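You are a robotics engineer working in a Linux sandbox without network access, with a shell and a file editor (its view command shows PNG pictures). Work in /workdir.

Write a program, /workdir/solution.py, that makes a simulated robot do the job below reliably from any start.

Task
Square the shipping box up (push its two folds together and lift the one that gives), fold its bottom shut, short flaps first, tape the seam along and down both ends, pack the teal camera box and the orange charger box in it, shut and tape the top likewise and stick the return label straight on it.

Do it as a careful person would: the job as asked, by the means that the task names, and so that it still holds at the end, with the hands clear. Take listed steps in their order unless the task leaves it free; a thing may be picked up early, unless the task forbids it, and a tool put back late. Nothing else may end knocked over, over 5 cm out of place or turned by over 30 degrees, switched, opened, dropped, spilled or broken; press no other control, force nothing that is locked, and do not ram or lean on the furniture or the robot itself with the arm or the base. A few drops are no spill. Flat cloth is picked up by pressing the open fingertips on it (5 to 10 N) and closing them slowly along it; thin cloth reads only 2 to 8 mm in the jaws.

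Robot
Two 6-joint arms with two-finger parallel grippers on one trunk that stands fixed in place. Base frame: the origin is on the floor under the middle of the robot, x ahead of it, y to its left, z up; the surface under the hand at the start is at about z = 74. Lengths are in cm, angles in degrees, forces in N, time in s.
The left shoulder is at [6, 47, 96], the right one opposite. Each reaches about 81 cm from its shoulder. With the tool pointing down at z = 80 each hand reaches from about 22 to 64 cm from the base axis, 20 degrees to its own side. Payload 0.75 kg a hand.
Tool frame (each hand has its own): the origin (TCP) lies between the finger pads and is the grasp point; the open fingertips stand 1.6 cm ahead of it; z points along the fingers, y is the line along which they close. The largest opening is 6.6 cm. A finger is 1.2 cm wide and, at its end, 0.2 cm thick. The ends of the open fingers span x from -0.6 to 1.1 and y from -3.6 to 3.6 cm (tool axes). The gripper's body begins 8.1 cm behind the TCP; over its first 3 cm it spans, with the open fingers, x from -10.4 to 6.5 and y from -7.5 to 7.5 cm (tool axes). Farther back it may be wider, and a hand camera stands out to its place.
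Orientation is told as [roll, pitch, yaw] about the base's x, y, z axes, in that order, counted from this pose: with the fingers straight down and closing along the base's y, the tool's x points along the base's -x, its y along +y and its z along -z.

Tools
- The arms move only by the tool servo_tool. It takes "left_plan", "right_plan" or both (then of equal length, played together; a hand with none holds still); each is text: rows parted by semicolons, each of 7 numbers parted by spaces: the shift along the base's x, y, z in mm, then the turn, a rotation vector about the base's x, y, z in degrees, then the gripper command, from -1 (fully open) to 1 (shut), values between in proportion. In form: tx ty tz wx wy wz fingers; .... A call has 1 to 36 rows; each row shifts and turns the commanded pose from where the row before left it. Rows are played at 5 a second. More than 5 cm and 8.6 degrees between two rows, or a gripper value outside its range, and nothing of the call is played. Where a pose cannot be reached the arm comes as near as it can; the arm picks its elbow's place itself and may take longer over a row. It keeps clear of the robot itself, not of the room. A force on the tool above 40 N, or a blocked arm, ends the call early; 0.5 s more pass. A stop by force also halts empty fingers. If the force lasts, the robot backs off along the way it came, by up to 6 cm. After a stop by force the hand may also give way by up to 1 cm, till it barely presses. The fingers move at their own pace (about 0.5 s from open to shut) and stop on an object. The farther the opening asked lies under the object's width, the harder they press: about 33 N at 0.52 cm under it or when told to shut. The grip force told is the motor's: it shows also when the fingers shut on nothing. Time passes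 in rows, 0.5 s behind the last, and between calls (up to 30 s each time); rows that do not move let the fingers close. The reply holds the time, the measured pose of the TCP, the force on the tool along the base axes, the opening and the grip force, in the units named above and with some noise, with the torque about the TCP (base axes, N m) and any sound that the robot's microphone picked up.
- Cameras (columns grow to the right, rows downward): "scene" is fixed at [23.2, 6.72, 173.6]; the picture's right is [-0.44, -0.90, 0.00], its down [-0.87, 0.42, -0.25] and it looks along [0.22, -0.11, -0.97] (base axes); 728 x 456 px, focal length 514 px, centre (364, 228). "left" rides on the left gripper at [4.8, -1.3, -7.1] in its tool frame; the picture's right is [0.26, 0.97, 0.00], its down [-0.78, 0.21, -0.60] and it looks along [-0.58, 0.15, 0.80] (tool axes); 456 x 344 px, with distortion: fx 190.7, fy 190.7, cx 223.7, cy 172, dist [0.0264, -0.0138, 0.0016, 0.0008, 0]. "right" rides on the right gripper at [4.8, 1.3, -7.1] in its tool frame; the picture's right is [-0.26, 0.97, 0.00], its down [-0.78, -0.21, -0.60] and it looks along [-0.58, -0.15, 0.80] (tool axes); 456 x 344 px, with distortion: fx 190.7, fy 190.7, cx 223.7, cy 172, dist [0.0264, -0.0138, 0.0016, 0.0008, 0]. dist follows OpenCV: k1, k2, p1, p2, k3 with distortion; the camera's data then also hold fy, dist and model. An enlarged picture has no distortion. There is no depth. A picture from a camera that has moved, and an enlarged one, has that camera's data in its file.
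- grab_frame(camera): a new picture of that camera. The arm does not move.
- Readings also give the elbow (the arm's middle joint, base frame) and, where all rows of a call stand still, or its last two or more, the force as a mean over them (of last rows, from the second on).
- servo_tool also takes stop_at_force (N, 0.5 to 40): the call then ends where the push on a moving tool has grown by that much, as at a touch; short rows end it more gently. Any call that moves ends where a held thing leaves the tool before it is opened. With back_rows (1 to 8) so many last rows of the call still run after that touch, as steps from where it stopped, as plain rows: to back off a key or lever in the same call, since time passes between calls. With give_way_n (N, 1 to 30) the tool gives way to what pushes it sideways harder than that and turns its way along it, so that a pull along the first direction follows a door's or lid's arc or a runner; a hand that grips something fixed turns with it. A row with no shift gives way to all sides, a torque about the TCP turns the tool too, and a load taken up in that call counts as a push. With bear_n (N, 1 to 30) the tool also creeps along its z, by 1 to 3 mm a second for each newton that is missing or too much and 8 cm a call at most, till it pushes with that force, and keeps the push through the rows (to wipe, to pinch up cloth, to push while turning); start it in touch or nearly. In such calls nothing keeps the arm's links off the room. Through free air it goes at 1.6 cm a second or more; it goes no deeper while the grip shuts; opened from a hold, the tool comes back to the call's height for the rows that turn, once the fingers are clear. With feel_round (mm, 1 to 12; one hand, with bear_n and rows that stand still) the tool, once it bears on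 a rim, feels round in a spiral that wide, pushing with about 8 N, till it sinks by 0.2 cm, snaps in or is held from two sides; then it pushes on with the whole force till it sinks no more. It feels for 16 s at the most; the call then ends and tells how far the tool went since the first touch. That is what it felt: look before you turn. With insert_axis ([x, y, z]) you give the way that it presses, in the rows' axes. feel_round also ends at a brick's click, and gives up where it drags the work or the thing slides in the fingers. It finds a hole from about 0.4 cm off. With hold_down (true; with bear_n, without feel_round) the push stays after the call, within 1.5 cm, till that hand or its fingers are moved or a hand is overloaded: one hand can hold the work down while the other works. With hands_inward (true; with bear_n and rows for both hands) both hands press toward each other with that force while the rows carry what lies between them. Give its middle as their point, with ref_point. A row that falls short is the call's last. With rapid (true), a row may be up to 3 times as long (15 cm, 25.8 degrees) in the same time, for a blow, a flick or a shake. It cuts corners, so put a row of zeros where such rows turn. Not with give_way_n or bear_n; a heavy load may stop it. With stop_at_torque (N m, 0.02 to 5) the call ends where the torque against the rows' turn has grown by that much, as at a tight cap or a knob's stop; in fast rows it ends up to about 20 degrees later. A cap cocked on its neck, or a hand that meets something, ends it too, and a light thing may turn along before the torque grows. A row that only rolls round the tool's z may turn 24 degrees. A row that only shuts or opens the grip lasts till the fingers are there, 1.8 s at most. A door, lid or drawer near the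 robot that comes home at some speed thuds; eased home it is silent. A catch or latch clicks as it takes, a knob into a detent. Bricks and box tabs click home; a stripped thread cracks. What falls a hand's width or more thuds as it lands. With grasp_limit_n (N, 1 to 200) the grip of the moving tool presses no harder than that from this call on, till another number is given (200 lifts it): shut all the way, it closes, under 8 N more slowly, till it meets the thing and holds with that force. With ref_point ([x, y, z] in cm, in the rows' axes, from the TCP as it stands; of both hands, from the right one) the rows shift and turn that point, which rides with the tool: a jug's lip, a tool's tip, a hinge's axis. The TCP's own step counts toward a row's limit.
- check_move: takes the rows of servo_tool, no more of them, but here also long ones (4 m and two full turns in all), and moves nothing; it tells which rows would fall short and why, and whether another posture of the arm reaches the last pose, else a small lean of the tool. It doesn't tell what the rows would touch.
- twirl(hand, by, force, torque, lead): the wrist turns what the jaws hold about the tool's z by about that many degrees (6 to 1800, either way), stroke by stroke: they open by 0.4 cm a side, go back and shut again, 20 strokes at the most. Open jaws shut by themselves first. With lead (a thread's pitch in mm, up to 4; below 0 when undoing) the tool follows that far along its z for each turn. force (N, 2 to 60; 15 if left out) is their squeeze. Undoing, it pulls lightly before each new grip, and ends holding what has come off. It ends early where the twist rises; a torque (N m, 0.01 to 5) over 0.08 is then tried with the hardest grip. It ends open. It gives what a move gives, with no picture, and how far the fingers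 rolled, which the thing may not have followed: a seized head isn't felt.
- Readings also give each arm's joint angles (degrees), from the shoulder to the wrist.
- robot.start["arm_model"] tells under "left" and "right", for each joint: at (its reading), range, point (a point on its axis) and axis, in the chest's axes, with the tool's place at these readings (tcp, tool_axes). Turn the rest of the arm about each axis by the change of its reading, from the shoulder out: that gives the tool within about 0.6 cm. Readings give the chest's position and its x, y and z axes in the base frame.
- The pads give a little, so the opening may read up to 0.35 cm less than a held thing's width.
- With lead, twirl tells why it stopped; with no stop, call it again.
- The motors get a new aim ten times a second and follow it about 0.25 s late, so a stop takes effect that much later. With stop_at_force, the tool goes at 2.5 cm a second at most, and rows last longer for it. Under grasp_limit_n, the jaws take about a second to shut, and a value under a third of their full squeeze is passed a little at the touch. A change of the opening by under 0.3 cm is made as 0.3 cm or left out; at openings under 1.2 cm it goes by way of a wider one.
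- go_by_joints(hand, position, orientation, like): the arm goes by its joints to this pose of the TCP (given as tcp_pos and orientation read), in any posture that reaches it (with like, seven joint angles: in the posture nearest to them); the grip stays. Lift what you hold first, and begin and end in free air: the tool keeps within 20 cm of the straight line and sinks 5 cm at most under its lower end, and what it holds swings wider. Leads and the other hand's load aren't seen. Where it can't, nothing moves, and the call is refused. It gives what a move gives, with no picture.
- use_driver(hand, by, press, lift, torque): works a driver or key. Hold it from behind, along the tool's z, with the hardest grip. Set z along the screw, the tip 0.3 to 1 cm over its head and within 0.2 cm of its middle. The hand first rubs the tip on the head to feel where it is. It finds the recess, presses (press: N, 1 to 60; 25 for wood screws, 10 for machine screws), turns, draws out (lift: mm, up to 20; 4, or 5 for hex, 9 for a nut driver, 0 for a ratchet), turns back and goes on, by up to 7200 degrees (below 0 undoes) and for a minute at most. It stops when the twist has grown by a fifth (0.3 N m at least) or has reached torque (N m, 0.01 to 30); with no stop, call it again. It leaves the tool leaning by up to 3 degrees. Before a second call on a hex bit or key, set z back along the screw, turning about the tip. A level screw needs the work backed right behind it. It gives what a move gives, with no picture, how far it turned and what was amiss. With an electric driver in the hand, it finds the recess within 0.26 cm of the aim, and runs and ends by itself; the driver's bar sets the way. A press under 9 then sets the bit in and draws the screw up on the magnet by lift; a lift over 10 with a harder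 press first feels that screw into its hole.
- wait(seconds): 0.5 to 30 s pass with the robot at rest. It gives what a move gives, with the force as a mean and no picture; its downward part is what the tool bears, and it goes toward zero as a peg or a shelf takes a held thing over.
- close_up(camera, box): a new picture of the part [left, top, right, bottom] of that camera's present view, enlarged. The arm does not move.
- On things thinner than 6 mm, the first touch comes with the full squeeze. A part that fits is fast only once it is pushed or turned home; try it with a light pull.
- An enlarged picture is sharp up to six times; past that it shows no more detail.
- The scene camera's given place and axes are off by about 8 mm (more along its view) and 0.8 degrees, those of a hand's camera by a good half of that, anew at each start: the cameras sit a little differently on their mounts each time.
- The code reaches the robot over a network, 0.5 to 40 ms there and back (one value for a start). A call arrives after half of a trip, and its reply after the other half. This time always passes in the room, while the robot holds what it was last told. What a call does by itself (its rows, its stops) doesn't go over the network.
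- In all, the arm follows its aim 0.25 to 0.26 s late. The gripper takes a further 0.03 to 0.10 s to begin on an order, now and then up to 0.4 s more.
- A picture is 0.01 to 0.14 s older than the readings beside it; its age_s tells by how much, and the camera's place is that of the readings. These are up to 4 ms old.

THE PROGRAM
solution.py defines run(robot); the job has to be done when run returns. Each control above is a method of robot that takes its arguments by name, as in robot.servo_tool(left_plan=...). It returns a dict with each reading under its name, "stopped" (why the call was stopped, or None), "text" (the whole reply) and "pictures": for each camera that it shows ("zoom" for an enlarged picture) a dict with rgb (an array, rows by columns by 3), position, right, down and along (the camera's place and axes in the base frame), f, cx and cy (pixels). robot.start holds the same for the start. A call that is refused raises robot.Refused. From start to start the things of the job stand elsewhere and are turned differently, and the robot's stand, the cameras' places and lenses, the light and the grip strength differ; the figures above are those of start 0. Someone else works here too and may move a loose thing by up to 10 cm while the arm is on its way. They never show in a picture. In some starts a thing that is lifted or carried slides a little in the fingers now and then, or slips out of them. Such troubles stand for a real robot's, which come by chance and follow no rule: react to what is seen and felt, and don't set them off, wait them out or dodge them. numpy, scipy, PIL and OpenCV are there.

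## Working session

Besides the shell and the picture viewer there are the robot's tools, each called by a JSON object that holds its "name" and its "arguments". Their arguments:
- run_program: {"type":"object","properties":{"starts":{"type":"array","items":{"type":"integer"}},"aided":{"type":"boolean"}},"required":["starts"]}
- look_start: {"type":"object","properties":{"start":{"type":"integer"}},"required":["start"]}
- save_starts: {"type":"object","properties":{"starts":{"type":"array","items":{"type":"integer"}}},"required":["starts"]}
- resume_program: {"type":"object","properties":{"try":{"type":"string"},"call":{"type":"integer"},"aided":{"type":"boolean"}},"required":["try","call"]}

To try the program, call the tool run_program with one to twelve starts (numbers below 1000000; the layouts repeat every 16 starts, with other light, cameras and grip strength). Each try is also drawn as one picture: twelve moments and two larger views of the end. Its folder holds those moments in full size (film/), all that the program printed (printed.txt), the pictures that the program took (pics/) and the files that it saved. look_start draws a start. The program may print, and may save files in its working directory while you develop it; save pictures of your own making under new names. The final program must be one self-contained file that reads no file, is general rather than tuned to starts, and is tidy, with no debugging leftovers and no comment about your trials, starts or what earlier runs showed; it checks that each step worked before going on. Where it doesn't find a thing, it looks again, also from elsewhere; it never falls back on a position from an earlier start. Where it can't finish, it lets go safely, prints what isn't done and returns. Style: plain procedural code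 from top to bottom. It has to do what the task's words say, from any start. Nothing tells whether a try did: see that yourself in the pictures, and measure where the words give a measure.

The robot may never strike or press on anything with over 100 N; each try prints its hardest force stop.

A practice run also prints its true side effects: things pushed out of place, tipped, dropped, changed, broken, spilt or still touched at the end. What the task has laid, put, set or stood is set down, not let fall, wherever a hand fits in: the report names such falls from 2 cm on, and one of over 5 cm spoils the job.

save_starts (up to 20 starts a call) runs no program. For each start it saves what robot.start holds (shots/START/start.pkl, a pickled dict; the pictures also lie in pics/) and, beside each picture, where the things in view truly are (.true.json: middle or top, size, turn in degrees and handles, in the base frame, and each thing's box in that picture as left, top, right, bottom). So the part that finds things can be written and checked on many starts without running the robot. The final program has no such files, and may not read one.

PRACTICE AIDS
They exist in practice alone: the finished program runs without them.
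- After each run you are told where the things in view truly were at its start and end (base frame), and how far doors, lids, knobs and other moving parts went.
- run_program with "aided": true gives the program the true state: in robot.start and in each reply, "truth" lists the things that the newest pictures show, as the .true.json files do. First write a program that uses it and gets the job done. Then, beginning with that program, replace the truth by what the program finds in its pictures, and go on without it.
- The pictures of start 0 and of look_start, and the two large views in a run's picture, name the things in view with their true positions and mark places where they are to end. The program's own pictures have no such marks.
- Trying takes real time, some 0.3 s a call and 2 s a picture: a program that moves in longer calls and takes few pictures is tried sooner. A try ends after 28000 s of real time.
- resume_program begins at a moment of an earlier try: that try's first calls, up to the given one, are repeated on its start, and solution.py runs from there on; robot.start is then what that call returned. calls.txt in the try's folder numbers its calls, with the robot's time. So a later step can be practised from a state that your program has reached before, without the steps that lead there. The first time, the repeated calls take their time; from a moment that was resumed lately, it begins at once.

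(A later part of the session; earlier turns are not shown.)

{"name": "run_program", "arguments": {"starts": [19,4,8,9,11,14], "aided": true}}

```text
start 19: the program ran to its end; ended at 871 s after 441 calls; force stops 0; side effects: parcel back bottom is still touched; parcel front bottom is still touched; picture: runs/114_start19/film.png
truly, at the start (base frame, cm): shipping box middle [41.5, 0.0, 74.2], turned -70.0 degrees; teal camera box middle [47.2, 26.9, 76.1], turned -158.0 degrees; shipping box inside top [37.3, -1.5, 82.3], turned -70.0 degrees; orange charger box middle [33.0, 24.6, 75.7], turned 14.0 degrees; return label middle [61.4, 30.5, 81.5], turned -112.0 degrees; shipping box left bottom flap middle [32.3, -0.1, 74.8], turned to 0.0 degrees (shut 90.0, open 0.0); label feeder middle [63.8, 29.5, 77.7], turned -112.0 degrees; shipping box front bottom flap middle [32.9, -3.1, 74.2], turned to 0.0 degrees (shut 90.0, open 0.0); shipping box left wall middle [40.5, 2.8, 74.8], turned to 2.0 degrees (shut 90.0, open 0.0); shipping box left top flap middle [48.7, 5.8, 74.8], turned to 0.0 degrees (shut 90.0, open 0.0); shipping box back bottom flap middle [38.3, -18.2, 75.1], turned to 0.0 degrees (shut 90.0, open 0.0); shipping box front top flap middle [50.1, 3.0, 74.2], turned to 0.0 degrees (shut 90.0, open 0.0); shipping box back wall middle [46.9, -15.1, 75.1], turned to 178.0 degrees (shut 90.0, open 0.0); shipping box back top flap middle [55.5, -12.0, 75.1], turned to 0.0 degrees (shut 90.0, open 0.0)
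truly, at the end (base frame, cm): shipping box middle [42.5, -17.4, 87.1], turned -6.0 degrees; teal camera box middle [47.2, 26.9, 76.1], turned -158.0 degrees; shipping box inside top [43.3, -9.3, 91.6], turned -6.0 degrees; orange charger box middle [34.8, 28.2, 75.7], turned 91.0 degrees; return label middle [61.4, 30.5, 81.5], turned -112.0 degrees; shipping box left bottom flap middle [35.9, -8.4, 91.7], turned to 90.8 degrees (shut 90.0, open 0.0); shipping box back bottom flap middle [43.1, -5.1, 92.4], turned to 87.6 degrees (shut 90.0, open 0.0); shipping box front bottom flap middle [42.9, -13.4, 92.1], turned to 90.4 degrees (shut 90.0, open 0.0); shipping box left wall middle [31.9, -8.1, 87.1], turned to 92.2 degrees (shut 90.0, open 0.0); shipping box back wall middle [43.5, -1.0, 87.1], turned to 87.8 degrees (shut 90.0, open 0.0); shipping box right bottom flap middle [50.1, -10.1, 91.6], turned to 92.6 degrees (shut 90.0, open 0.0); shipping box left top flap middle [31.9, -8.1, 78.4], turned to -0.2 degrees (shut 90.0, open 0.0); shipping box back top flap middle [43.5, -1.1, 78.0], turned to 0.6 degrees (shut 90.0, open 0.0); shipping box front top flap middle [42.5, -16.9, 78.0], turned to 6.7 degrees (shut 90.0, open 0.0); shipping box right top flap middle [54.1, -10.3, 78.4], turned to 0.9 degrees (shut 90.0, open 0.0); red tape gun middle [49.9, -45.7, 76.9], turned 20.0 degrees
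truly, parts that move: shipping box left bottom flap turns from 90 (shut) to 0 (open) degrees: 0 at the start, -0.1 to 140.6 on the way, 90.8 at the end; shipping box front bottom flap turns from 90 (shut) to 0 (open) degrees: 0 at the start, -1.1 to 90.4 on the way, 90.4 at the end; shipping box left wall turns from 90 (shut) to 0 (open) degrees: 2 at the start, 2 to 132.5 on the way, 92.2 at the end; shipping box left top flap turns from 90 (shut) to 0 (open) degrees: 0 at the start, -0.3 to 0 on the way, -0.2 at the end; shipping box back bottom flap turns from 90 (shut) to 0 (open) degrees: 0 at the start, -155.8 to 90.3 on the way, 87.6 at the end; shipping box front top flap turns from 90 (shut) to 0 (open) degrees: 0 at the start, -0.9 to 6.9 on the way, 6.7 at the end; shipping box back wall turns from 90 (shut) to 0 (open) degrees: 178 at the start, 47.5 to 178 on the way, 87.8 at the end; shipping box back top flap turns from 90 (shut) to 0 (open) degrees: 0 at the start, -1.9 to 3.8 on the way, 0.6 at the end

start 4: the program ran to its end; ended at 914 s after 468 calls; force stops 2, the hardest at 46 N; side effects: parcel front bottom is still touched; parcel back bottom is still touched; picture: runs/114_start4/film.png
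truly, at the start (base frame, cm): shipping box middle [43.7, -8.9, 74.2], turned -76.0 degrees; teal camera box middle [43.5, 23.1, 76.1], turned -25.0 degrees; shipping box inside top [39.4, -10.0, 82.3], turned -76.0 degrees; orange charger box middle [36.5, 12.0, 75.7], turned 94.0 degrees; return label middle [58.2, 16.6, 81.5], turned -87.0 degrees; shipping box left bottom flap middle [34.5, -8.1, 74.8], turned to 0.0 degrees (shut 90.0, open 0.0); label feeder middle [60.8, 16.7, 77.7], turned -87.0 degrees; shipping box front bottom flap middle [34.8, -11.1, 74.2], turned to 0.0 degrees (shut 90.0, open 0.0); shipping box left wall middle [43.0, -6.0, 74.8], turned to 2.0 degrees (shut 90.0, open 0.0); shipping box left top flap middle [51.5, -3.9, 74.8], turned to 0.0 degrees (shut 90.0, open 0.0); shipping box back bottom flap middle [38.7, -26.7, 75.1], turned to 0.0 degrees (shut 90.0, open 0.0); shipping box front top flap middle [52.6, -6.8, 74.2], turned to 0.0 degrees (shut 90.0, open 0.0); shipping box back wall middle [47.5, -24.5, 75.1], turned to 178.0 degrees (shut 90.0, open 0.0); shipping box back top flap middle [56.4, -22.3, 75.1], turned to 0.0 degrees (shut 90.0, open 0.0)
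truly, at the end (base frame, cm): shipping box middle [39.2, -27.1, 86.7], turned -14.0 degrees; teal camera box middle [35.9, 27.7, 76.1], turned -90.0 degrees; shipping box inside top [41.2, -19.2, 91.4], turned -14.0 degrees; orange charger box middle [44.0, 27.8, 75.7], turned 90.0 degrees; return label middle [58.2, 16.6, 81.5], turned -87.0 degrees; shipping box left bottom flap middle [34.0, -17.3, 91.5], turned to 91.1 degrees (shut 90.0, open 0.0); shipping box front bottom flap middle [40.2, -23.2, 91.9], turned to 90.4 degrees (shut 90.0, open 0.0); shipping box back bottom flap middle [41.6, -15.1, 92.5], turned to 84.5 degrees (shut 90.0, open 0.0); shipping box left wall middle [30.1, -16.3, 86.9], turned to 92.1 degrees (shut 90.0, open 0.0); shipping box back wall middle [42.6, -11.1, 87.1], turned to 87.9 degrees (shut 90.0, open 0.0); shipping box right bottom flap middle [47.8, -21.0, 91.4], turned to 92.9 degrees (shut 90.0, open 0.0); shipping box left top flap middle [30.2, -16.2, 78.2], turned to 1.2 degrees (shut 90.0, open 0.0); shipping box front top flap middle [39.6, -25.7, 77.8], turned to 17.6 degrees (shut 90.0, open 0.0); shipping box right wall middle [51.8, -21.8, 86.9], turned to 92.1 degrees (shut 90.0, open 0.0); shipping box back top flap middle [42.7, -10.7, 78.0], turned to -2.2 degrees (shut 90.0, open 0.0); shipping box right top flap middle [51.7, -21.6, 78.2], turned to 1.2 degrees (shut 90.0, open 0.0)
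truly, parts that move: shipping box left bottom flap turns from 90 (shut) to 0 (open) degrees: 0 at the start, -0.3 to 147.1 on the way, 91.1 at the end; shipping box front bottom flap turns from 90 (shut) to 0 (open) degrees: 0 at the start, -2.2 to 90.6 on the way, 90.4 at the end; shipping box left wall turns from 90 (shut) to 0 (open) degrees: 2 at the start, 2 to 134.3 on the way, 92.1 at the end; shipping box left top flap turns from 90 (shut) to 0 (open) degrees: 0 at the start, -0.5 to 1.4 on the way, 1.2 at the end; shipping box back bottom flap turns from 90 (shut) to 0 (open) degrees: 0 at the start, -149.9 to 90.3 on the way, 84.5 at the end; shipping box front top flap turns from 90 (shut) to 0 (open) degrees: 0 at the start, -0.7 to 18.1 on the way, 17.6 at the end; shipping box back wall turns from 90 (shut) to 0 (open) degrees: 178 at the start, 45.7 to 178 on the way, 87.9 at the end; shipping box back top flap turns from 90 (shut) to 0 (open) degrees: 0 at the start, -4.2 to 2.6 on the way, -2.2 at the end

start 8: the program ran to its end; ended at 365 s after 238 calls; force stops 0; side effects: parcel left is still touched; picture: runs/114_start8/film.png
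truly, at the start (base frame, cm): shipping box middle [41.5, -21.5, 74.2], turned -90.0 degrees; teal camera box middle [39.5, 7.5, 76.1], turned -90.0 degrees; shipping box inside top [37.0, -21.5, 82.3], turned -90.0 degrees; orange charger box middle [31.6, 2.5, 75.7], turned -109.0 degrees; return label middle [53.9, 7.5, 81.5], turned -90.0 degrees; shipping box back wall middle [41.5, -37.5, 75.1], turned to 178.0 degrees (shut 90.0, open 0.0); shipping box back bottom flap middle [32.4, -37.5, 75.1], turned to 0.0 degrees (shut 90.0, open 0.0); shipping box back top flap middle [50.6, -37.5, 75.1], turned to 0.0 degrees (shut 90.0, open 0.0); shipping box left wall middle [41.5, -18.5, 74.8], turned to 2.0 degrees (shut 90.0, open 0.0); shipping box front bottom flap middle [32.4, -21.5, 74.2], turned to 0.0 degrees (shut 90.0, open 0.0); shipping box front top flap middle [50.6, -21.5, 74.2], turned to 0.0 degrees (shut 90.0, open 0.0); shipping box left bottom flap middle [32.8, -18.5, 74.8], turned to 0.0 degrees (shut 90.0, open 0.0); shipping box left top flap middle [50.2, -18.5, 74.8], turned to 0.0 degrees (shut 90.0, open 0.0); shipping box leaflet middle [73.5, -25.5, 87.3], turned -90.0 degrees; red tape gun middle [44.5, -60.5, 76.9], turned 10.0 degrees; label feeder middle [56.5, 7.5, 77.7], turned -90.0 degrees
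truly, at the end (base frame, cm): shipping box middle [37.4, -10.8, 74.2], turned -70.0 degrees; teal camera box middle [36.7, 28.3, 76.1], turned -90.0 degrees; shipping box inside top [33.2, -12.3, 82.3], turned -70.0 degrees; orange charger box middle [44.7, 28.6, 75.7], turned -89.0 degrees; return label middle [53.9, 7.5, 81.5], turned -90.0 degrees; shipping box left wall middle [36.4, -8.0, 74.8], turned to 2.0 degrees (shut 90.0, open 0.0); shipping box back bottom flap middle [34.4, -28.9, 75.1], turned to 0.0 degrees (shut 90.0, open 0.0); shipping box left top flap middle [44.6, -4.9, 74.8], turned to 0.0 degrees (shut 90.0, open 0.0); shipping box left bottom flap middle [28.2, -11.0, 74.8], turned to 0.1 degrees (shut 90.0, open 0.0); shipping box front top flap middle [46.0, -7.6, 74.2], turned to 0.1 degrees (shut 90.0, open 0.0); shipping box front bottom flap middle [28.8, -13.9, 74.2], turned to 0.1 degrees (shut 90.0, open 0.0); shipping box back wall middle [42.9, -25.8, 75.1], turned to 178.0 degrees (shut 90.0, open 0.0); shipping box back top flap middle [51.5, -22.6, 75.1], turned to 0.0 degrees (shut 90.0, open 0.0); label feeder middle [56.5, 7.5, 77.7], turned -90.0 degrees; red tape gun middle [44.5, -60.5, 76.9], turned 10.0 degrees; shipping box leaflet middle [73.5, -25.5, 87.3], turned -90.0 degrees
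truly, parts that move: shipping box back wall turns from 90 (shut) to 0 (open) degrees: 178 at the start, 178 to 178 on the way, 178 at the end; shipping box back bottom flap turns from 90 (shut) to 0 (open) degrees: 0 at the start, 0 to 0 on the way, 0 at the end; shipping box back top flap turns from 90 (shut) to 0 (open) degrees: 0 at the start, 0 to 0 on the way, 0 at the end; shipping box left wall turns from 90 (shut) to 0 (open) degrees: 2 at the start, 2 to 2 on the way, 2 at the end; shipping box front bottom flap turns from 90 (shut) to 0 (open) degrees: 0 at the start, 0 to 0.1 on the way, 0.1 at the end; shipping box front top flap turns from 90 (shut) to 0 (open) degrees: 0 at the start, 0 to 0.1 on the way, 0.1 at the end; shipping box left bottom flap turns from 90 (shut) to 0 (open) degrees: 0 at the start, 0 to 0.3 on the way, 0.1 at the end; shipping box left top flap turns from 90 (shut) to 0 (open) degrees: 0 at the start, 0 to 0 on the way, 0 at the end

start 9: the program ran to its end; ended at 413 s after 283 calls; force stops 0; side effects: parcel left is still touched; picture: runs/114_start9/film.png
truly, at the start (base frame, cm): shipping box middle [36.7, -11.5, 74.2], turned -85.0 degrees; teal camera box middle [40.5, 18.5, 76.1], turned -85.0 degrees; shipping box inside top [32.2, -11.9, 82.3], turned -85.0 degrees; orange charger box middle [29.1, 12.0, 75.7], turned 62.0 degrees; return label middle [50.8, 15.2, 81.5], turned -116.0 degrees; label feeder middle [53.1, 14.0, 77.7], turned -116.0 degrees; shipping box left bottom flap middle [27.7, -9.3, 74.8], turned to 0.0 degrees (shut 90.0, open 0.0); shipping box left wall middle [36.4, -8.5, 74.8], turned to 2.0 degrees (shut 90.0, open 0.0); shipping box front bottom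 flap middle [27.6, -12.3, 74.2], turned to 0.0 degrees (shut 90.0, open 0.0); shipping box back bottom flap middle [29.0, -28.2, 75.1], turned to 0.0 degrees (shut 90.0, open 0.0); shipping box back wall middle [38.1, -27.4, 75.1], turned to 178.0 degrees (shut 90.0, open 0.0); shipping box left top flap middle [45.1, -7.7, 74.8], turned to 0.0 degrees (shut 90.0, open 0.0); shipping box front top flap middle [45.8, -10.7, 74.2], turned to 0.0 degrees (shut 90.0, open 0.0); shipping box back top flap middle [47.2, -26.6, 75.1], turned to 0.0 degrees (shut 90.0, open 0.0); shipping box leaflet middle [65.9, -16.6, 87.3], turned -90.0 degrees
truly, at the end (base frame, cm): shipping box middle [39.9, -10.8, 74.2], turned -86.0 degrees; teal camera box middle [37.1, 27.9, 76.1], turned -90.0 degrees; shipping box inside top [35.4, -11.1, 82.3], turned -86.0 degrees; orange charger box middle [45.9, 32.6, 75.7], turned -91.0 degrees; return label middle [50.8, 15.2, 81.5], turned -116.0 degrees; shipping box left wall middle [39.7, -7.8, 74.8], turned to 2.0 degrees (shut 90.0, open 0.0); shipping box back bottom flap middle [31.9, -27.4, 75.1], turned to 0.0 degrees (shut 90.0, open 0.0); shipping box left bottom flap middle [31.0, -8.4, 74.8], turned to 0.0 degrees (shut 90.0, open 0.0); shipping box front bottom flap middle [30.8, -11.5, 74.2], turned to 0.1 degrees (shut 90.0, open 0.0); shipping box left top flap middle [48.4, -7.2, 74.8], turned to 0.0 degrees (shut 90.0, open 0.0); shipping box front top flap middle [49.0, -10.2, 74.2], turned to 0.2 degrees (shut 90.0, open 0.0); shipping box back wall middle [41.0, -26.8, 75.1], turned to 178.0 degrees (shut 90.0, open 0.0); shipping box back top flap middle [50.1, -26.2, 75.1], turned to 0.2 degrees (shut 90.0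, open 0.0); shipping box leaflet middle [65.9, -16.6, 87.3], turned -90.0 degrees; red tape gun middle [44.9, -47.1, 76.9], turned 1.0 degrees; label feeder middle [53.1, 14.0, 77.7], turned -116.0 degrees
truly, parts that move: shipping box left bottom flap turns from 90 (shut) to 0 (open) degrees: 0 at the start, 0 to 0 on the way, 0 at the end; shipping box left wall turns from 90 (shut) to 0 (open) degrees: 2 at the start, 2 to 2 on the way, 2 at the end; shipping box front bottom flap turns from 90 (shut) to 0 (open) degrees: 0 at the start, 0 to 0.1 on the way, 0.1 at the end; shipping box back bottom flap turns from 90 (shut) to 0 (open) degrees: 0 at the start, 0 to 0 on the way, 0 at the end; shipping box back wall turns from 90 (shut) to 0 (open) degrees: 178 at the start, 178 to 178 on the way, 178 at the end; shipping box left top flap turns from 90 (shut) to 0 (open) degrees: 0 at the start, 0 to 0 on the way, 0 at the end; shipping box front top flap turns from 90 (shut) to 0 (open) degrees: 0 at the start, 0 to 0.2 on the way, 0.2 at the end; shipping box back top flap turns from 90 (shut) to 0 (open) degrees: 0 at the start, 0 to 0.2 on the way, 0.2 at the end

start 11: the program ran to its end; ended at 1009 s after 549 calls; force stops 1, the hardest at 40 N; side effects: parcel front bottom is still touched; parcel back bottom is still touched; picture: runs/114_start11/film.png
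truly, at the start (base frame, cm): teal camera box middle [47.7, 18.7, 76.1], turned -63.0 degrees; shipping box inside top [41.9, -8.3, 82.3], turned -97.0 degrees; orange charger box middle [32.6, 12.3, 75.7], turned 81.0 degrees; return label middle [58.9, 12.5, 81.5], turned -90.0 degrees; shipping box left bottom flap middle [38.1, -4.8, 74.8], turned to 0.0 degrees (shut 90.0, open 0.0); shipping box front bottom flap middle [37.3, -7.7, 74.2], turned to 0.0 degrees (shut 90.0, open 0.0); shipping box back bottom flap middle [35.3, -23.6, 75.1], turned to 0.0 degrees (shut 90.0, open 0.0); shipping box left wall middle [46.8, -5.9, 74.8], turned to 2.0 degrees (shut 90.0, open 0.0); shipping box back wall middle [44.3, -24.7, 75.1], turned to 178.0 degrees (shut 90.0, open 0.0); shipping box left top flap middle [55.4, -7.0, 74.8], turned to 0.0 degrees (shut 90.0, open 0.0); shipping box front top flap middle [55.4, -10.0, 74.2], turned to 0.0 degrees (shut 90.0, open 0.0); shipping box back top flap middle [53.4, -25.9, 75.1], turned to 0.0 degrees (shut 90.0, open 0.0); label feeder middle [61.5, 12.5, 77.7], turned -90.0 degrees
truly, at the end (base frame, cm): shipping box middle [42.3, -19.3, 86.8], turned -7.0 degrees; teal camera box middle [36.2, 28.1, 76.1], turned -89.0 degrees; shipping box inside top [43.3, -11.3, 91.4], turned -7.0 degrees; orange charger box middle [44.3, 28.1, 75.7], turned 91.0 degrees; return label middle [58.9, 12.5, 81.5], turned -90.0 degrees; shipping box left bottom flap middle [36.0, -10.2, 91.6], turned to 91.4 degrees (shut 90.0, open 0.0); shipping box front bottom flap middle [42.8, -15.4, 91.9], turned to 90.4 degrees (shut 90.0, open 0.0); shipping box back bottom flap middle [43.2, -7.1, 92.5], turned to 84.4 degrees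 (shut 90.0, open 0.0); shipping box left wall middle [31.9, -9.7, 87.0], turned to 92.1 degrees (shut 90.0, open 0.0); shipping box back wall middle [43.8, -3.0, 87.1], turned to 87.9 degrees (shut 90.0, open 0.0); shipping box right bottom flap middle [50.1, -12.3, 91.3], turned to 95.4 degrees (shut 90.0, open 0.0); shipping box left top flap middle [31.9, -9.5, 78.2], turned to -0.2 degrees (shut 90.0, open 0.0); shipping box front top flap middle [42.5, -18.0, 77.9], turned to 16.3 degrees (shut 90.0, open 0.0); shipping box right wall middle [54.1, -12.6, 87.0], turned to 92.1 degrees (shut 90.0, open 0.0); shipping box right top flap middle [54.1, -12.4, 78.2], turned to 0.8 degrees (shut 90.0, open 0.0); label feeder middle [61.5, 12.5, 77.7], turned -90.0 degrees
truly, parts that move: shipping box left bottom flap turns from 90 (shut) to 0 (open) degrees: 0 at the start, 0 to 143.4 on the way, 91.4 at the end; shipping box front bottom flap turns from 90 (shut) to 0 (open) degrees: 0 at the start, 0 to 90.4 on the way, 90.4 at the end; shipping box back bottom flap turns from 90 (shut) to 0 (open) degrees: 0 at the start, -155.4 to 90.4 on the way, 84.4 at the end; shipping box left wall turns from 90 (shut) to 0 (open) degrees: 2 at the start, 2 to 132.6 on the way, 92.1 at the end; shipping box back wall turns from 90 (shut) to 0 (open) degrees: 178 at the start, 47.4 to 178 on the way, 87.9 at the end; shipping box left top flap turns from 90 (shut) to 0 (open) degrees: 0 at the start, -0.2 to 0 on the way, -0.2 at the end; shipping box front top flap turns from 90 (shut) to 0 (open) degrees: 0 at the start, -0.7 to 17.9 on the way, 16.3 at the end; shipping box back top flap turns from 90 (shut) to 0 (open) degrees: 0 at the start, -3.5 to 2 on the way, -1.5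 at the end

start 14: the program ran to its end; ended at 712 s after 354 calls; force stops 1, the hardest at 40 N; side effects: parcel back bottom is still touched; picture: runs/114_start14/film.png
truly, at the start (base frame, cm): shipping box middle [45.1, -8.2, 74.2], turned -76.0 degrees; teal camera box middle [46.0, 23.5, 76.1], turned -75.0 degrees; shipping box inside top [40.8, -9.3, 82.3], turned -76.0 degrees; orange charger box middle [35.9, 27.1, 75.7], turned 3.0 degrees; return label middle [56.8, 24.5, 81.5], turned -89.0 degrees; shipping box left bottom flap middle [35.9, -7.5, 74.8], turned to 0.0 degrees (shut 90.0, open 0.0); shipping box front bottom flap middle [36.3, -10.5, 74.2], turned to 0.0 degrees (shut 90.0, open 0.0); shipping box left wall middle [44.4, -5.3, 74.8], turned to 2.0 degrees (shut 90.0, open 0.0); shipping box back bottom flap middle [40.3, -26.0, 75.1], turned to 0.0 degrees (shut 90.0, open 0.0); shipping box left top flap middle [52.8, -3.1, 74.8], turned to 0.0 degrees (shut 90.0, open 0.0); shipping box front top flap middle [53.9, -5.9, 74.2], turned to 0.0 degrees (shut 90.0, open 0.0); shipping box back wall middle [49.1, -23.7, 75.1], turned to 178.0 degrees (shut 90.0, open 0.0); shipping box right bottom flap middle [41.4, -28.8, 74.5], turned to -0.0 degrees (shut 90.0, open 0.0); shipping box right wall middle [49.9, -26.6, 74.5], turned to 2.0 degrees (shut 90.0, open 0.0); shipping box back top flap middle [57.9, -21.4, 75.1], turned to 0.0 degrees (shut 90.0, open 0.0); label feeder middle [59.4, 24.5, 77.7], turned -89.0 degrees
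truly, at the end (base frame, cm): shipping box middle [40.5, -25.7, 87.0], turned -9.0 degrees; teal camera box middle [37.7, 39.4, 76.1], turned -90.0 degrees; orange charger box middle [35.9, 27.1, 75.7], turned 3.0 degrees; return label middle [56.8, 24.5, 81.5], turned -89.0 degrees; shipping box left bottom flap middle [34.6, -16.5, 90.9], turned to 101.6 degrees (shut 90.0, open 0.0); shipping box back bottom flap middle [42.4, -13.6, 92.1], turned to 91.0 degrees (shut 90.0, open 0.0); shipping box left wall middle [30.7, -15.9, 87.1], turned to 90.0 degrees (shut 90.0, open 0.0); shipping box front bottom flap middle [41.0, -22.5, 94.5], turned to 53.6 degrees (shut 90.0, open 0.0); shipping box back wall middle [43.0, -9.5, 87.1], turned to 90.0 degrees (shut 90.0, open 0.0); shipping box right bottom flap middle [48.9, -18.7, 91.0], turned to 100.9 degrees (shut 90.0, open 0.0); shipping box left top flap middle [30.7, -15.8, 78.3], turned to 0.1 degrees (shut 90.0, open 0.0); shipping box front top flap middle [40.7, -24.8, 77.9], turned to 11.9 degrees (shut 90.0, open 0.0); shipping box right top flap middle [52.8, -19.2, 78.3], turned to 0.7 degrees (shut 90.0, open 0.0); red tape gun middle [48.1, -48.6, 76.9], turned -3.0 degrees
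truly, parts that move: shipping box left bottom flap turns from 90 (shut) to 0 (open) degrees: 0 at the start, -2.8 to 143 on the way, 101.6 at the end; shipping box front bottom flap turns from 90 (shut) to 0 (open) degrees: 0 at the start, -1.5 to 90.8 on the way, 53.6 at the end; shipping box left wall turns from 90 (shut) to 0 (open) degrees: 2 at the start, 2 to 132.9 on the way, 90 at the end; shipping box back bottom flap turns from 90 (shut) to 0 (open) degrees: 0 at the start, -149.9 to 91 on the way, 91 at the end; shipping box left top flap turns from 90 (shut) to 0 (open) degrees: 0 at the start, -0.3 to 0.1 on the way, 0.1 at the end; shipping box front top flap turns from 90 (shut) to 0 (open) degrees: 0 at the start, -0.2 to 18.1 on the way, 11.9 at the end; shipping box back wall turns from 90 (shut) to 0 (open) degrees: 178 at the start, 47.1 to 178 on the way, 90 at the end; shipping box right bottom flap turns from 90 (shut) to 0 (open) degrees: -0 at the start, -2.8 to 155 on the way, 100.9 at the end
```

```bash
cd /workdir; ./s 114 70 150
```

```text
== 114_start11
MARK survey 0 t=0
[102] saw slr 46.0 -8.8 82 q=0.33/0.95 w3 f0 0 0 0 | T 
MARK loosen_creases 102 t=170
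[136] saw slr 42.9 -7.6 95 q=0.33/0.94 w3 f0 0 -3 0 | T 
[164] saw sr 42.9 -7.6 95 q=0.31/0.80 w3 f0 0 -3 0 | T  wL=2
[175] >> stopped in row 10 (right hand): the force on the tool passed its limit at 40 N 
Trouble: stopped in row 10 (right hand): the force on the tool passed its limit at 40 N 
[176] >> right hand out of reach, approached as far as the arm can: row 9 (row 9: the arm would meet the robot's body; short by 1.0 cm and 0.0 degrees
[185] saw slr 42.9 -7.7 95 q=0.33/0.86 w3 f0 0 -3 0 | T 
[216] saw sr 42.9 -7.7 96 q=0.31/0.79 w3 f0 0 0 0 | T  wL=2
[264] saw slr 42.7 -8.0 96 q=0.28/0.91 w12 f0 0 -90 0 | T c=43.0 -8.0 74.2 y-84 t0 bK=-88
MARK square_up 264 t=411
[294] saw slr 41.7 -12.9 92 q=0.30/0.95 w48 f0 0 -87 0 | T c=42.0 -12.9 74.2 y-88 t0 bK=-85 wL=47
[325] saw slr 41.1 -13.0 92 q=0.30/0.96 w76 f0 0 -84 0 | T c=41.4 -13.3 74.2 y-88 t0 bF=1 bK=-83 tR=1 wL=77
MARK stand_box 325 t=541
[342] saw slr 40.2 -5.8 85 q=0.33/0.90 w80 f0 0 -81 -3 | T c=32.6 -4.2 87.1 y-96 t90 bF=1 bK=-83 tF=1 tR=1 wL=82
[359] saw slr 41.9 -7.1 164 q=0.34/0.88 w84 f0 0 -81 0 | T c=39.3 -14.9 87.1 y-16 t90 bF=1 bK=-83 tF=1 tR=1 wL=85
MARK fold_bottom_short_flaps 359 t=607
[380] saw slr 42.2 -6.1 160 q=0.35/0.92 w90 f0 12 -81 15 | T c=39.4 -13.9 87.1 y-20 t90 bF=1 bK=-83 bL=13 bR=14 tF=-0 tR=1 wL=90
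[400] saw slr 41.8 -5.7 160 q=0.37/0.91 w88 f0 93 -81 96 | T c=38.9 -13.6 87.1 y-20 t90 bF=1 bK=-83 bL=92 bR=94 wL=88
MARK seal_bottom 400 t=718
[430] saw s 42.4 -13.3 176 q=0.27/0.68 w88 f90 90 90 90 | T c=42.2 -21.4 86.9 y-6 t89 bF=90 bK=90 bL=91 bR=92 tF=14 tK=-1 wL=92
[432] saw s 42.6 -13.7 178 q=0.25/0.58 w88 f90 90 90 90 | T c=42.2 -21.1 87.0 y-6 t89 bF=90 bK=84 bL=91 bR=92 tF=12 wL=92
[438] saw sr 42.5 -13.1 176 q=0.30/0.77 w90 f81 90 90 90 | T c=42.2 -21.1 87.0 y-6 t89 bF=90 bK=84 bL=91 bR=94 tF=12 wL=92
[444] saw tape sr 49.1 -55.6 10 q=0.42/0.94  | T 49.5 -55.5 76.9 y10.0 t0
Trouble: the fingers missed the tape gun
[457] saw tape sr 49.1 -55.6 10 q=0.41/0.91  | T 49.5 -55.5 76.9 y10.0 t0
Trouble: the fingers missed the tape gun
[470] saw tape sr 49.1 -55.6 10 q=0.41/0.92  | T 49.5 -55.5 76.9 y10.0 t0
Trouble: the fingers missed the tape gun
Trouble: the tape gun cannot be taken
[487] saw slr 42.1 -9.1 173 q=0.35/0.86 w90 f54 90 24 90 | T c=41.7 -17.3 87.1 y-8 t90 bF=53 bK=25 bL=88 bR=92 tF=2 wL=92
[501] saw s 42.5 -11.5 174 q=0.31/0.71 w90 f90 90 90 90 | T c=42.3 -19.6 86.7 y-7 t89 bF=90 bK=90 bL=91 bR=92 tF=18 tK=-4 wL=92
[503] saw s 42.7 -11.4 173 q=0.30/0.57 w90 f90 90 90 90 | T c=42.3 -19.6 86.7 y-7 t89 bF=90 bK=85 bL=91 bR=92 tF=18 tK=-3 wL=92
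[509] saw sr 42.7 -11.5 172 q=0.28/0.76 w92 f84 90 90 90 | T c=42.3 -19.4 86.8 y-7 t89 bF=90 bK=84 bL=91 bR=95 tF=17 tK=-2 tR=1 wL=92
[513] saw tape sr 49.1 -55.6 11 q=0.42/0.88  | T 49.5 -55.6 76.9 y11.0 t0
Trouble: the fingers missed the tape gun
[526] saw tape sr 49.1 -55.7 11 q=0.41/0.91  | T 49.5 -55.6 76.9 y11.0 t0
Trouble: the fingers missed the tape gun
[539] saw tape sr 49.1 -55.7 11 q=0.40/0.86  | T 49.5 -55.7 76.9 y12.0 t0
Trouble: the fingers missed the tape gun
Trouble: the tape gun cannot be taken
GAVE UP seal_bottom
MARK end 548 t=1009
== 114_start14
MARK survey 0 t=0
[54] still teal d=-0.3 0.6 q=0.25/0.27
MARK loosen_creases 76 t=140
[81] still d=0.1 0.0 q=0.20/0.33
[108] saw sr 43.8 -4.3 97 q=0.29/0.75 w3 f0 0 3 0 | T c=44.1 -4.0 74.2 y-82 t0 wL=2
[154] saw slr 43.7 -4.3 98 q=0.28/0.87 w12 f0 0 -87 0 | T c=44.1 -4.2 74.2 y-82 t0 bK=-85
MARK square_up 154 t=259
[159] still d=0.1 -0.1 q=0.13/0.15
[184] saw slr 42.1 -9.4 98 q=0.27/0.86 w38 f0 0 -84 0 | T c=42.6 -9.1 74.2 y-82 t0 bF=1 bK=-85 wL=38
[189] still d=-0.0 -0.1 q=0.19/0.18
[217] saw slr 42.0 -10.4 98 q=0.24/0.81 w80 f0 0 -81 0 | T c=42.2 -9.8 74.2 y-82 t0 bF=1 bK=-80 tR=1 wL=79
MARK stand_box 217 t=389
[236] saw slr 39.2 -6.1 90 q=0.28/0.67 w80 f0 0 -75 -3 | T c=31.6 -4.4 87.1 y-90 t90 bF=1 bK=-80 tF=1 tK=2 tR=1 wL=81
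[253] saw slr 42.2 -6.9 165 q=0.30/0.63 w86 f0 -3 -84 6 | T c=39.7 -14.5 87.1 y-15 t90 bF=1 bK=-80 bR=1 tF=1 tR=1 wL=86
MARK fold_bottom_short_flaps 253 t=457
[274] saw slr 42.0 -6.3 159 q=0.28/0.66 w90 f0 15 -84 15 | T c=39.7 -13.9 87.1 y-20 t90 bF=1 bK=-80 bL=14 bR=14 tF=1 tR=1 wL=90
[280] still d=-0.4 -0.7 q=0.21/0.41
[294] saw slr 41.5 -5.9 159 q=0.32/0.66 w88 f-3 90 -78 96 | T c=38.8 -13.4 87.1 y-21 t90 bF=-2 bK=-80 bL=87 bR=95 wL=88
MARK seal_bottom 294 t=569
[324] MISS s 44.6 -13.0 161 q=0.11/0.10 w88 f90 90 90 90 | T c=42.3 -22.1 86.7 y-5 t89 bF=90 bK=76 bL=92 bR=96 tF=18 tK=-2 tR=1 wL=92
[325] >> stopped in row 8 (right hand): the force on the tool passed its limit at 40 N 
Trouble: stopped in row 8 (right hand): the force on the tool passed its limit at 40 N 
[333] saw slr 40.9 -17.3 171 q=0.27/0.62 w88 f51 90 18 90 | T c=39.9 -24.8 87.1 y-8 t90 bF=50 bK=20 bL=90 bR=94 tF=7 tK=-1 wL=88
[347] MISS s 44.3 -16.8 170 q=0.15/0.15 w88 f90 90 90 90 | T c=40.5 -26.5 86.7 y-8 t89 bF=91 bK=91 bL=98 bR=98 tF=18 tK=-3 tR=1 wL=90
[353] saw sr 41.3 -18.3 171 q=0.30/0.66 w90 f51 90 90 90 | T c=40.5 -25.7 87.0 y-9 t89 bF=54 bK=91 bL=102 bR=101 tF=12 tK=1 wL=90
Trouble: the long flaps are not shut
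GAVE UP seal_bottom
MARK end 353 t=709
== 114_start19
MARK survey 0 t=0
MARK loosen_creases 78 t=150
[108] saw sr 44.5 -2.2 94 q=0.30/0.79 w3 f0 0 -3 0 | T c=44.5 -1.9 74.2 y-85 t0 wL=2
[155] saw slr 44.4 -2.1 95 q=0.25/0.93 w12 f0 0 -90 0 | T c=44.3 -1.9 74.2 y-85 t0 bK=-89 bR=-0
MARK square_up 155 t=268
[186] saw slr 37.5 -8.0 93 q=0.27/0.90 w56 f0 0 -90 0 | T c=37.6 -8.3 74.2 y-87 t0 bF=1 bK=-89 bR=-0 tK=1 tR=1 wL=59
[219] saw slr 37.2 -8.2 93 q=0.25/0.98 w76 f0 0 -84 0 | T c=37.2 -8.2 74.2 y-87 t0 bF=1 bK=-85 tK=1 tR=1 wL=77
MARK stand_box 219 t=401
[236] saw slr 40.3 -5.3 85 q=0.26/0.93 w78 f-3 0 -78 -3 | T c=32.2 -3.3 87.1 y-96 t90 bF=1 bK=-85 tF=1 tK=1 tR=1 wL=82
[253] saw slr 41.7 -6.9 166 q=0.30/0.90 w82 f-3 0 -87 -3 | T c=39.0 -14.6 87.1 y-15 t90 bF=1 bK=-85 tF=1 tR=1 wL=85
MARK fold_bottom_short_flaps 253 t=468
[274] saw slr 41.9 -6.1 158 q=0.34/0.93 w90 f-3 12 -87 15 | T c=39.2 -13.8 87.1 y-22 t90 bF=1 bK=-85 bL=13 bR=14 tR=1 wL=91
[294] saw slr 41.4 -6.0 159 q=0.35/0.94 w88 f-3 90 -93 96 | T c=38.4 -13.4 87.1 y-21 t90 bF=1 bK=-85 bL=85 bR=91 tF=1 wL=89
MARK seal_bottom 294 t=582
[324] saw s 42.9 -11.7 177 q=0.27/0.66 w88 f90 90 90 90 | T c=42.6 -19.4 87.1 y-5 t90 bF=90 bK=88 bL=91 bR=91 tF=6 tK=1 wL=92
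[326] saw s 42.9 -11.5 177 q=0.24/0.69 w88 f90 90 90 90 | T c=42.6 -19.1 87.1 y-5 t90 bF=90 bK=83 bL=91 bR=93 tF=3 tK=4 wL=92
[332] saw sr 42.8 -11.6 176 q=0.26/0.77 w90 f81 90 90 90 | T c=42.6 -19.1 87.1 y-5 t90 bF=90 bK=83 bL=91 bR=93 tF=3 tK=4 wL=92
[338] saw tape sr 49.5 -45.7 16 q=0.40/1.00  | T 49.7 -45.2 76.9 y17.0 t0
Trouble: the fingers missed the tape gun
[351] saw tape sr 49.5 -45.9 16 q=0.40/0.95  | T 49.7 -45.1 76.9 y16.0 t0
Trouble: the fingers missed the tape gun
[364] saw tape sr 49.5 -46.0 17 q=0.39/0.95  | T 49.8 -45.2 76.9 y17.0 t0
Trouble: the fingers missed the tape gun
Trouble: the tape gun cannot be taken
[381] saw slr 42.3 -9.1 173 q=0.31/0.88 w92 f54 90 21 90 | T c=42.0 -16.7 87.1 y-6 t90 bF=53 bK=24 bL=87 bR=90 tF=0 wL=92
[395] saw s 43.0 -9.6 174 q=0.30/0.66 w92 f90 90 90 90 | T c=42.5 -17.4 87.1 y-6 t90 bF=90 bK=88 bL=91 bR=91 tF=7 tK=1 wL=92
[401] saw sr 42.9 -10.0 174 q=0.29/0.75 w92 f84 90 90 90 | T c=42.5 -17.4 87.1 y-6 t90 bF=90 bK=88 bL=91 bR=93 tF=7 tK=1 tR=1 wL=92
[405] saw tape sr 49.6 -46.2 19 q=0.41/1.00  | T 49.8 -45.4 76.9 y18.0 t0
Trouble: the fingers missed the tape gun
[418] saw tape sr 49.6 -46.2 19 q=0.38/0.95  | T 49.8 -45.5 76.9 y19.0 t0
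Trouble: the fingers missed the tape gun
[431] saw tape sr 49.6 -46.2 19 q=0.38/0.95  | T 49.8 -45.6 76.9 y19.0 t0
Trouble: the fingers missed the tape gun
Trouble: the tape gun cannot be taken
GAVE UP seal_bottom
MARK end 440 t=871
== 114_start4
MARK survey 0 t=0
[102] saw slr 44.5 -8.7 104 q=0.32/0.98 w3 f0 0 0 0 | T c=43.7 -8.9 74.2 y-76 t0
MARK loosen_creases 102 t=179
[130] saw sr 43.3 -4.2 97 q=0.30/0.82 w3 f0 0 3 0 | T c=42.6 -4.4 74.2 y-83 t0 wL=2
[143] >> stopped in row 9 (right hand): the force on the tool passed its limit at 46 N 
Trouble: stopped in row 9 (right hand): the force on the tool passed its limit at 46 N 
[144] >> right hand out of reach, approached as far as the arm can: row 11 (row 11: the arm would meet the robot's body; short by 1.1 cm and 0.0 degre
[153] saw slr 43.3 -4.2 97 q=0.32/0.90 w3 f0 0 -3 0 | T c=42.6 -4.4 74.2 y-83 t0
[181] saw sr 43.1 -3.9 98 q=0.30/0.83 w3 f0 0 -3 0 | T c=42.5 -4.2 74.2 y-82 t0 wL=2
[227] saw slr 43.4 -4.2 98 q=0.28/0.95 w12 f0 0 -87 0 | T c=42.6 -4.4 74.2 y-82 t0 bK=-85 bR=1
MARK square_up 227 t=378
[256] saw slr 43.0 -9.5 96 q=0.28/0.95 w40 f0 0 -75 0 | T c=42.3 -9.6 74.2 y-84 t0 bF=1 bK=-76 bR=1 wL=39
[286] saw slr 43.6 -10.3 97 q=0.25/1.00 w80 f0 0 -75 0 | T c=42.7 -10.3 74.2 y-83 t0 bF=1 bK=-74 bR=1 tR=1 wL=79
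MARK stand_box 286 t=507
[305] saw slr 39.2 -5.9 91 q=0.35/0.92 w82 f0 -3 -66 0 | T c=30.4 -4.6 87.1 y-90 t90 bF=1 bK=-74 tF=1 tR=1 wL=80
[322] saw slr 42.0 -7.3 165 q=0.37/0.93 w84 f-3 0 -72 0 | T c=38.5 -15.4 87.1 y-15 t90 bF=1 bK=-74 bR=1 tF=1 tR=1 wL=85
MARK fold_bottom_short_flaps 322 t=576
[343] saw slr 42.2 -6.2 160 q=0.35/0.93 w88 f-3 15 -72 12 | T c=38.7 -14.4 87.1 y-20 t90 bF=1 bK=-74 bL=14 bR=14 tR=1 wL=89
[363] saw slr 42.2 -6.1 160 q=0.33/0.95 w88 f-3 96 -72 96 | T c=38.4 -14.2 87.1 y-20 t90 bF=1 bK=-74 bL=96 bR=96 wL=88
MARK seal_bottom 363 t=689
[393] saw s 42.8 -14.4 177 q=0.25/0.68 w88 f90 90 90 90 | T c=41.4 -22.6 86.7 y-6 t89 bF=90 bK=76 bL=91 bR=94 tF=18 tK=-4 tL=-0 wL=92
[395] MISS s 42.8 -14.7 178 q=0.25/0.52 w88 f90 90 90 90 | T c=41.4 -22.6 86.7 y-6 t89 bF=91 bK=76 bL=93 bR=100 tF=18 tK=-4 tL=-0 wL=92
[396] >> stopped in row 7 (right hand): the force on the tool passed its limit at 40 N 
Trouble: stopped in row 7 (right hand): the force on the tool passed its limit at 40 N 
[404] saw slr 41.4 -17.5 167 q=0.28/0.82 w88 f54 90 21 90 | T c=38.8 -25.6 87.1 y-14 t90 bF=54 bK=22 bL=90 bR=90 tF=8 tL=1 wL=91
[418] saw s 41.7 -19.2 168 q=0.27/0.62 w88 f90 90 90 90 | T c=39.2 -27.2 86.7 y-14 t89 bF=90 bK=90 bL=91 bR=90 tF=18 tK=-3 tL=1 wL=92
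[420] saw s 41.8 -19.1 168 q=0.25/0.61 w88 f90 90 90 90 | T c=39.2 -27.1 86.7 y-14 t89 bF=90 bK=85 bL=91 bR=91 tF=18 tK=-3 tL=1 wL=92
[426] saw sr 41.6 -19.5 167 q=0.26/0.75 w90 f81 90 90 90 | T c=39.2 -27.1 86.7 y-14 t89 bF=90 bK=85 bL=91 bR=93 tF=18 tK=-3 tL=1 wL=92
[432] saw tape sr 47.3 -54.3 13 q=0.36/1.00  | T 46.2 -54.1 76.9 y12.0 t0
Trouble: the fingers missed the tape gun
[445] saw tape sr 47.3 -54.3 12 q=0.37/0.97  | T 46.2 -54.2 76.9 y12.0 t0
Trouble: the fingers missed the tape gun
[458] saw tape sr 47.3 -54.3 12 q=0.37/0.98  | T 46.2 -54.2 76.9 y12.0 t0
Trouble: the fingers missed the tape gun
Trouble: the tape gun cannot be taken
GAVE UP seal_bottom
MARK end 467 t=914
== 114_start8
MARK survey 0 t=0
[103] saw slr 40.4 -21.7 89 q=0.32/0.88 w3 f0 0 -3 0 | T c=41.5 -21.5 74.2 y-90 t0 wL=2
MARK loosen_creases 103 t=179
[136] saw slr 36.1 -10.3 108 q=0.33/0.92 w3 f0 0 -3 0 | T c=37.2 -10.2 74.2 y-71 t0
[163] saw sr 36.0 -10.5 109 q=0.31/0.71 w3 f0 0 0 0 | T c=37.1 -10.4 74.2 y-70 t0 wL=2
[167] >> right hand out of reach, approached as far as the arm can: row 9 (row 9: the arm would meet the robot's body; short by 1.6 cm and 0.0 degrees
[171] >> right hand out of reach, approached as far as the arm can: row 1 (row 1: the arm would meet the robot's body; short by 0.3 cm and 0.0 degrees
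[173] >> right hand out of reach, approached as far as the arm can: row 1 (row 1: the arm would meet the robot's body; short by 0.3 cm and 0.0 degrees
[183] >> right hand out of reach, approached as far as the arm can: row 1 (row 1: the arm would meet the robot's body; short by 0.3 cm and 0.0 degrees
Trouble: the hand met nothing
[191] saw slr 36.1 -10.6 109 q=0.33/0.92 w3 f0 0 -3 0 | T c=37.2 -10.6 74.2 y-70 t0 wL=2
[217] saw sr 36.3 -10.9 109 q=0.30/0.73 w3 f0 0 0 0 | T c=37.4 -10.8 74.2 y-70 t0 wL=2
[221] >> right hand out of reach, approached as far as the arm can: row 8 (row 8: the arm would meet the robot's body; short by 0.5 cm and 0.0 degrees
[224] >> right hand out of reach, approached as far as the arm can: row 1 (row 1: the arm would meet the robot's body; short by 0.3 cm and 0.0 degrees
[237] >> right hand out of reach, approached as far as the arm can: row 1 (row 1: the arm would meet the robot's body; short by 0.3 cm and 0.0 degrees
Trouble: the hand met nothing
GAVE UP loosen_creases
MARK end 237 t=365
== 114_start9
MARK survey 0 t=0
[102] saw slr 36.2 -10.8 95 q=0.30/0.96 w3 f0 0 0 0 | T c=36.7 -11.5 74.2 y-85 t0
MARK loosen_creases 102 t=179
[131] saw sr 37.8 -11.0 99 q=0.27/0.75 w3 f0 0 3 0 | T c=38.4 -11.6 74.2 y-82 t0 wL=2
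[139] saw slr 37.8 -10.8 99 q=0.31/0.91 w3 f0 0 0 0 | T c=38.4 -11.4 74.2 y-82 t0
[168] saw sr 38.4 -10.6 98 q=0.28/0.74 w3 f0 0 0 0 | T c=39.0 -11.3 74.2 y-83 t0 wL=2
[176] saw slr 38.4 -10.5 97 q=0.31/0.91 w3 f0 0 -3 0 | T c=39.0 -11.2 74.2 y-83 t0
[205] saw sr 38.9 -10.5 95 q=0.28/0.75 w3 f0 0 0 0 | T c=39.5 -11.1 74.2 y-85 t0 wL=2
[209] >> right hand out of reach, approached as far as the arm can: row 9 (row 9: the arm would meet the robot's body; short by 0.7 cm and 0.0 degrees
[211] >> right hand out of reach, approached as far as the arm can: row 1 (row 1: the arm would meet the robot's body; short by 0.3 cm and 0.0 degrees
[213] >> right hand out of reach, approached as far as the arm can: row 1 (row 1: the arm would meet the robot's body; short by 0.3 cm and 0.0 degrees
[214] >> right hand out of reach, approached as far as the arm can: row 1 (row 1: the arm would meet the robot's body; short by 0.3 cm and 0.0 degrees
Trouble: the hand met nothing
[233] saw slr 38.9 -10.2 95 q=0.31/0.96 w3 f0 0 0 0 | T c=39.5 -10.9 74.2 y-85 t0
[262] saw sr 39.2 -10.2 95 q=0.28/0.74 w3 f0 0 3 0 | T c=39.9 -10.9 74.2 y-86 t0 wL=2
[266] >> right hand out of reach, approached as far as the arm can: row 9 (row 9: the arm would meet the robot's body; short by 0.5 cm and 0.0 degrees
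Trouble: the hand met nothing
GAVE UP loosen_creases
MARK end 282 t=412
```

```bash
cd /workdir; ./t 114_start19 340 347 rg | cut -c1-140; ./t 114_start4 386 396 | cut -c1-215; ./t 114_start4 139 143 r | cut -c1-120;  ./t 114_start11 173 175 r | cut -c1-120
```

```text
340 ready:1688 |R p=43.8 -49.2 88.2 e=0.1 -0.1 -0.0 F=-9 1 -1 w=0.0  ||42.7 -19.1 87.1 y-5 t90 bF=90 bK=83 bL=91 tF=3 tK=4 wL=92 G 49.7 -45.
341 ready:1688  
344 take_gun:1688 |R p=43.4 -49.1 76.2 e=-0.3 0.0 -0.0 F=2 -1 3 w=6.6  
345 pinch:1688 |R p=43.4 -49.1 76.2 e=-0.3 0.0 -0.1 F=7 -0 5 w=2.18  ||42.7 -19.1 87.1 y-5 t90 bF=90 bK=83 bL=91 tF=3 tK=4 wL=92 G 49.7 -45.
346 let_go:1692 |R p=43.8 -48.8 88.9 e=-0.2 0.2 -0.3 F=1 -1 -6 w=3.7  
347 park:1692 |R p=40.0 -38.7 112.5 e=-0.2 -0.1 0.1 F=1 -1 -5 w=3.7  
386 ready:1259 |L p=36.5 21.4 131.3 e=0.2 0.2 0.2 F=-1 -1 -2 w=4.46 |R p=41.9 -14.6 94.0 e=0.4 0.2 0.6 F=0 0 18 w=0.0  ||41.6 -19.7 87.1 y-6 t90 bF=90 bK=-36 bL=90 bR=90 wL=92
387 ready:1259 |L p=42.3 9.7 100.2 e=0.3 -0.1 0.6 F=-2 1 2 w=4.46  
388 ready:1259  ||41.6 -19.8 87.1 y-6 t90 bF=90 bK=-36 bL=90 bR=90 wL=92
389 push_long_flap:1259 |L p=41.3 3.8 96.8 e=-0.1 0.2 -0.0 F=-4 4 -2 w=0.0  
390 push_long_flap:1259 |L p=41.0 0.0 99.0 e=0.1 0.2 -0.4 F=-7 9 -1 w=0.0  ||41.6 -20.1 87.1 y-6 t90 bF=90 bK=-13 bL=90 bR=90 tF=3 wL=92
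391 push_long_flap:1259 |L p=36.8 -6.7 94.0 e=-0.0 -0.1 0.6 F=-3 3 18 w=0.0  ||41.6 -20.1 87.1 y-6 t90 bF=90 bK=90 bL=90 bR=90 tF=3 wL=92
392 hold_seam:1260 |L p=37.1 -10.5 95.3 e=0.7 0.3 1.9 F=-4 12 28 w=0.0  ||41.4 -22.6 86.7 y-6 t89 bF=90 bK=76 bL=91 bR=93 tF=18 tK=-4 wL=92
394 hold_seam:1260 |L p=37.2 -14.7 94.8 e=0.1 -0.1 1.4 F=2 -1 24 w=0.0  ||41.4 -22.6 86.7 y-6 t89 bF=91 bK=76 bL=93 bR=100 tF=18 tK=-4 wL=92
396 hold_seam:1260 |R p=40.8 -15.6 93.9 e=-0.3 7.2 -9.4 F=-3 -2 4 w=0.04  ||38.9 -23.4 87.0 y-14 t90 bF=89 bK=75 bL=90 bR=91 tF=10 wL=91
139 touch:1047 |R p=32.2 -21.5 77.9 e=0.2 0.2 -0.1 F=-3 -3 5 w=6.59  ||42.6 -4.4 74.2 y-83 t0 wL=2
140 touch:1047 |R p=32.2 -21.5 77.7 e=0.2 0.2 -0.0 F=-5 -5 10 w=6.59  
141 touch:1047 |R p=32.2 -21.5 77.6 e=0.1 0.3 0.2 F=-10 -9 18 w=6.52  
142 touch:1047 |R p=32.2 -21.5 77.6 e=0.2 0.3 0.0 F=-5 -3 2 w=6.55  
143 bend_back_flap:1047 |R p=32.1 -21.4 77.8 e=-2.2 0.1 -0.1 F=-0 -0 4 w=6.59  
173 touch:1047 |R p=30.8 -24.2 77.5 e=-0.2 0.5 0.1 F=-9 -8 18 w=6.51  ||wL=2
174 touch:1047 |R p=30.8 -24.2 77.5 e=-0.2 0.5 0.0 F=-4 -3 -0 w=6.55  
175 bend_back_flap:1047 |R p=31.5 -23.8 77.5 e=-1.7 0.7 -0.2 F=1 1 1 w=6.57  
```

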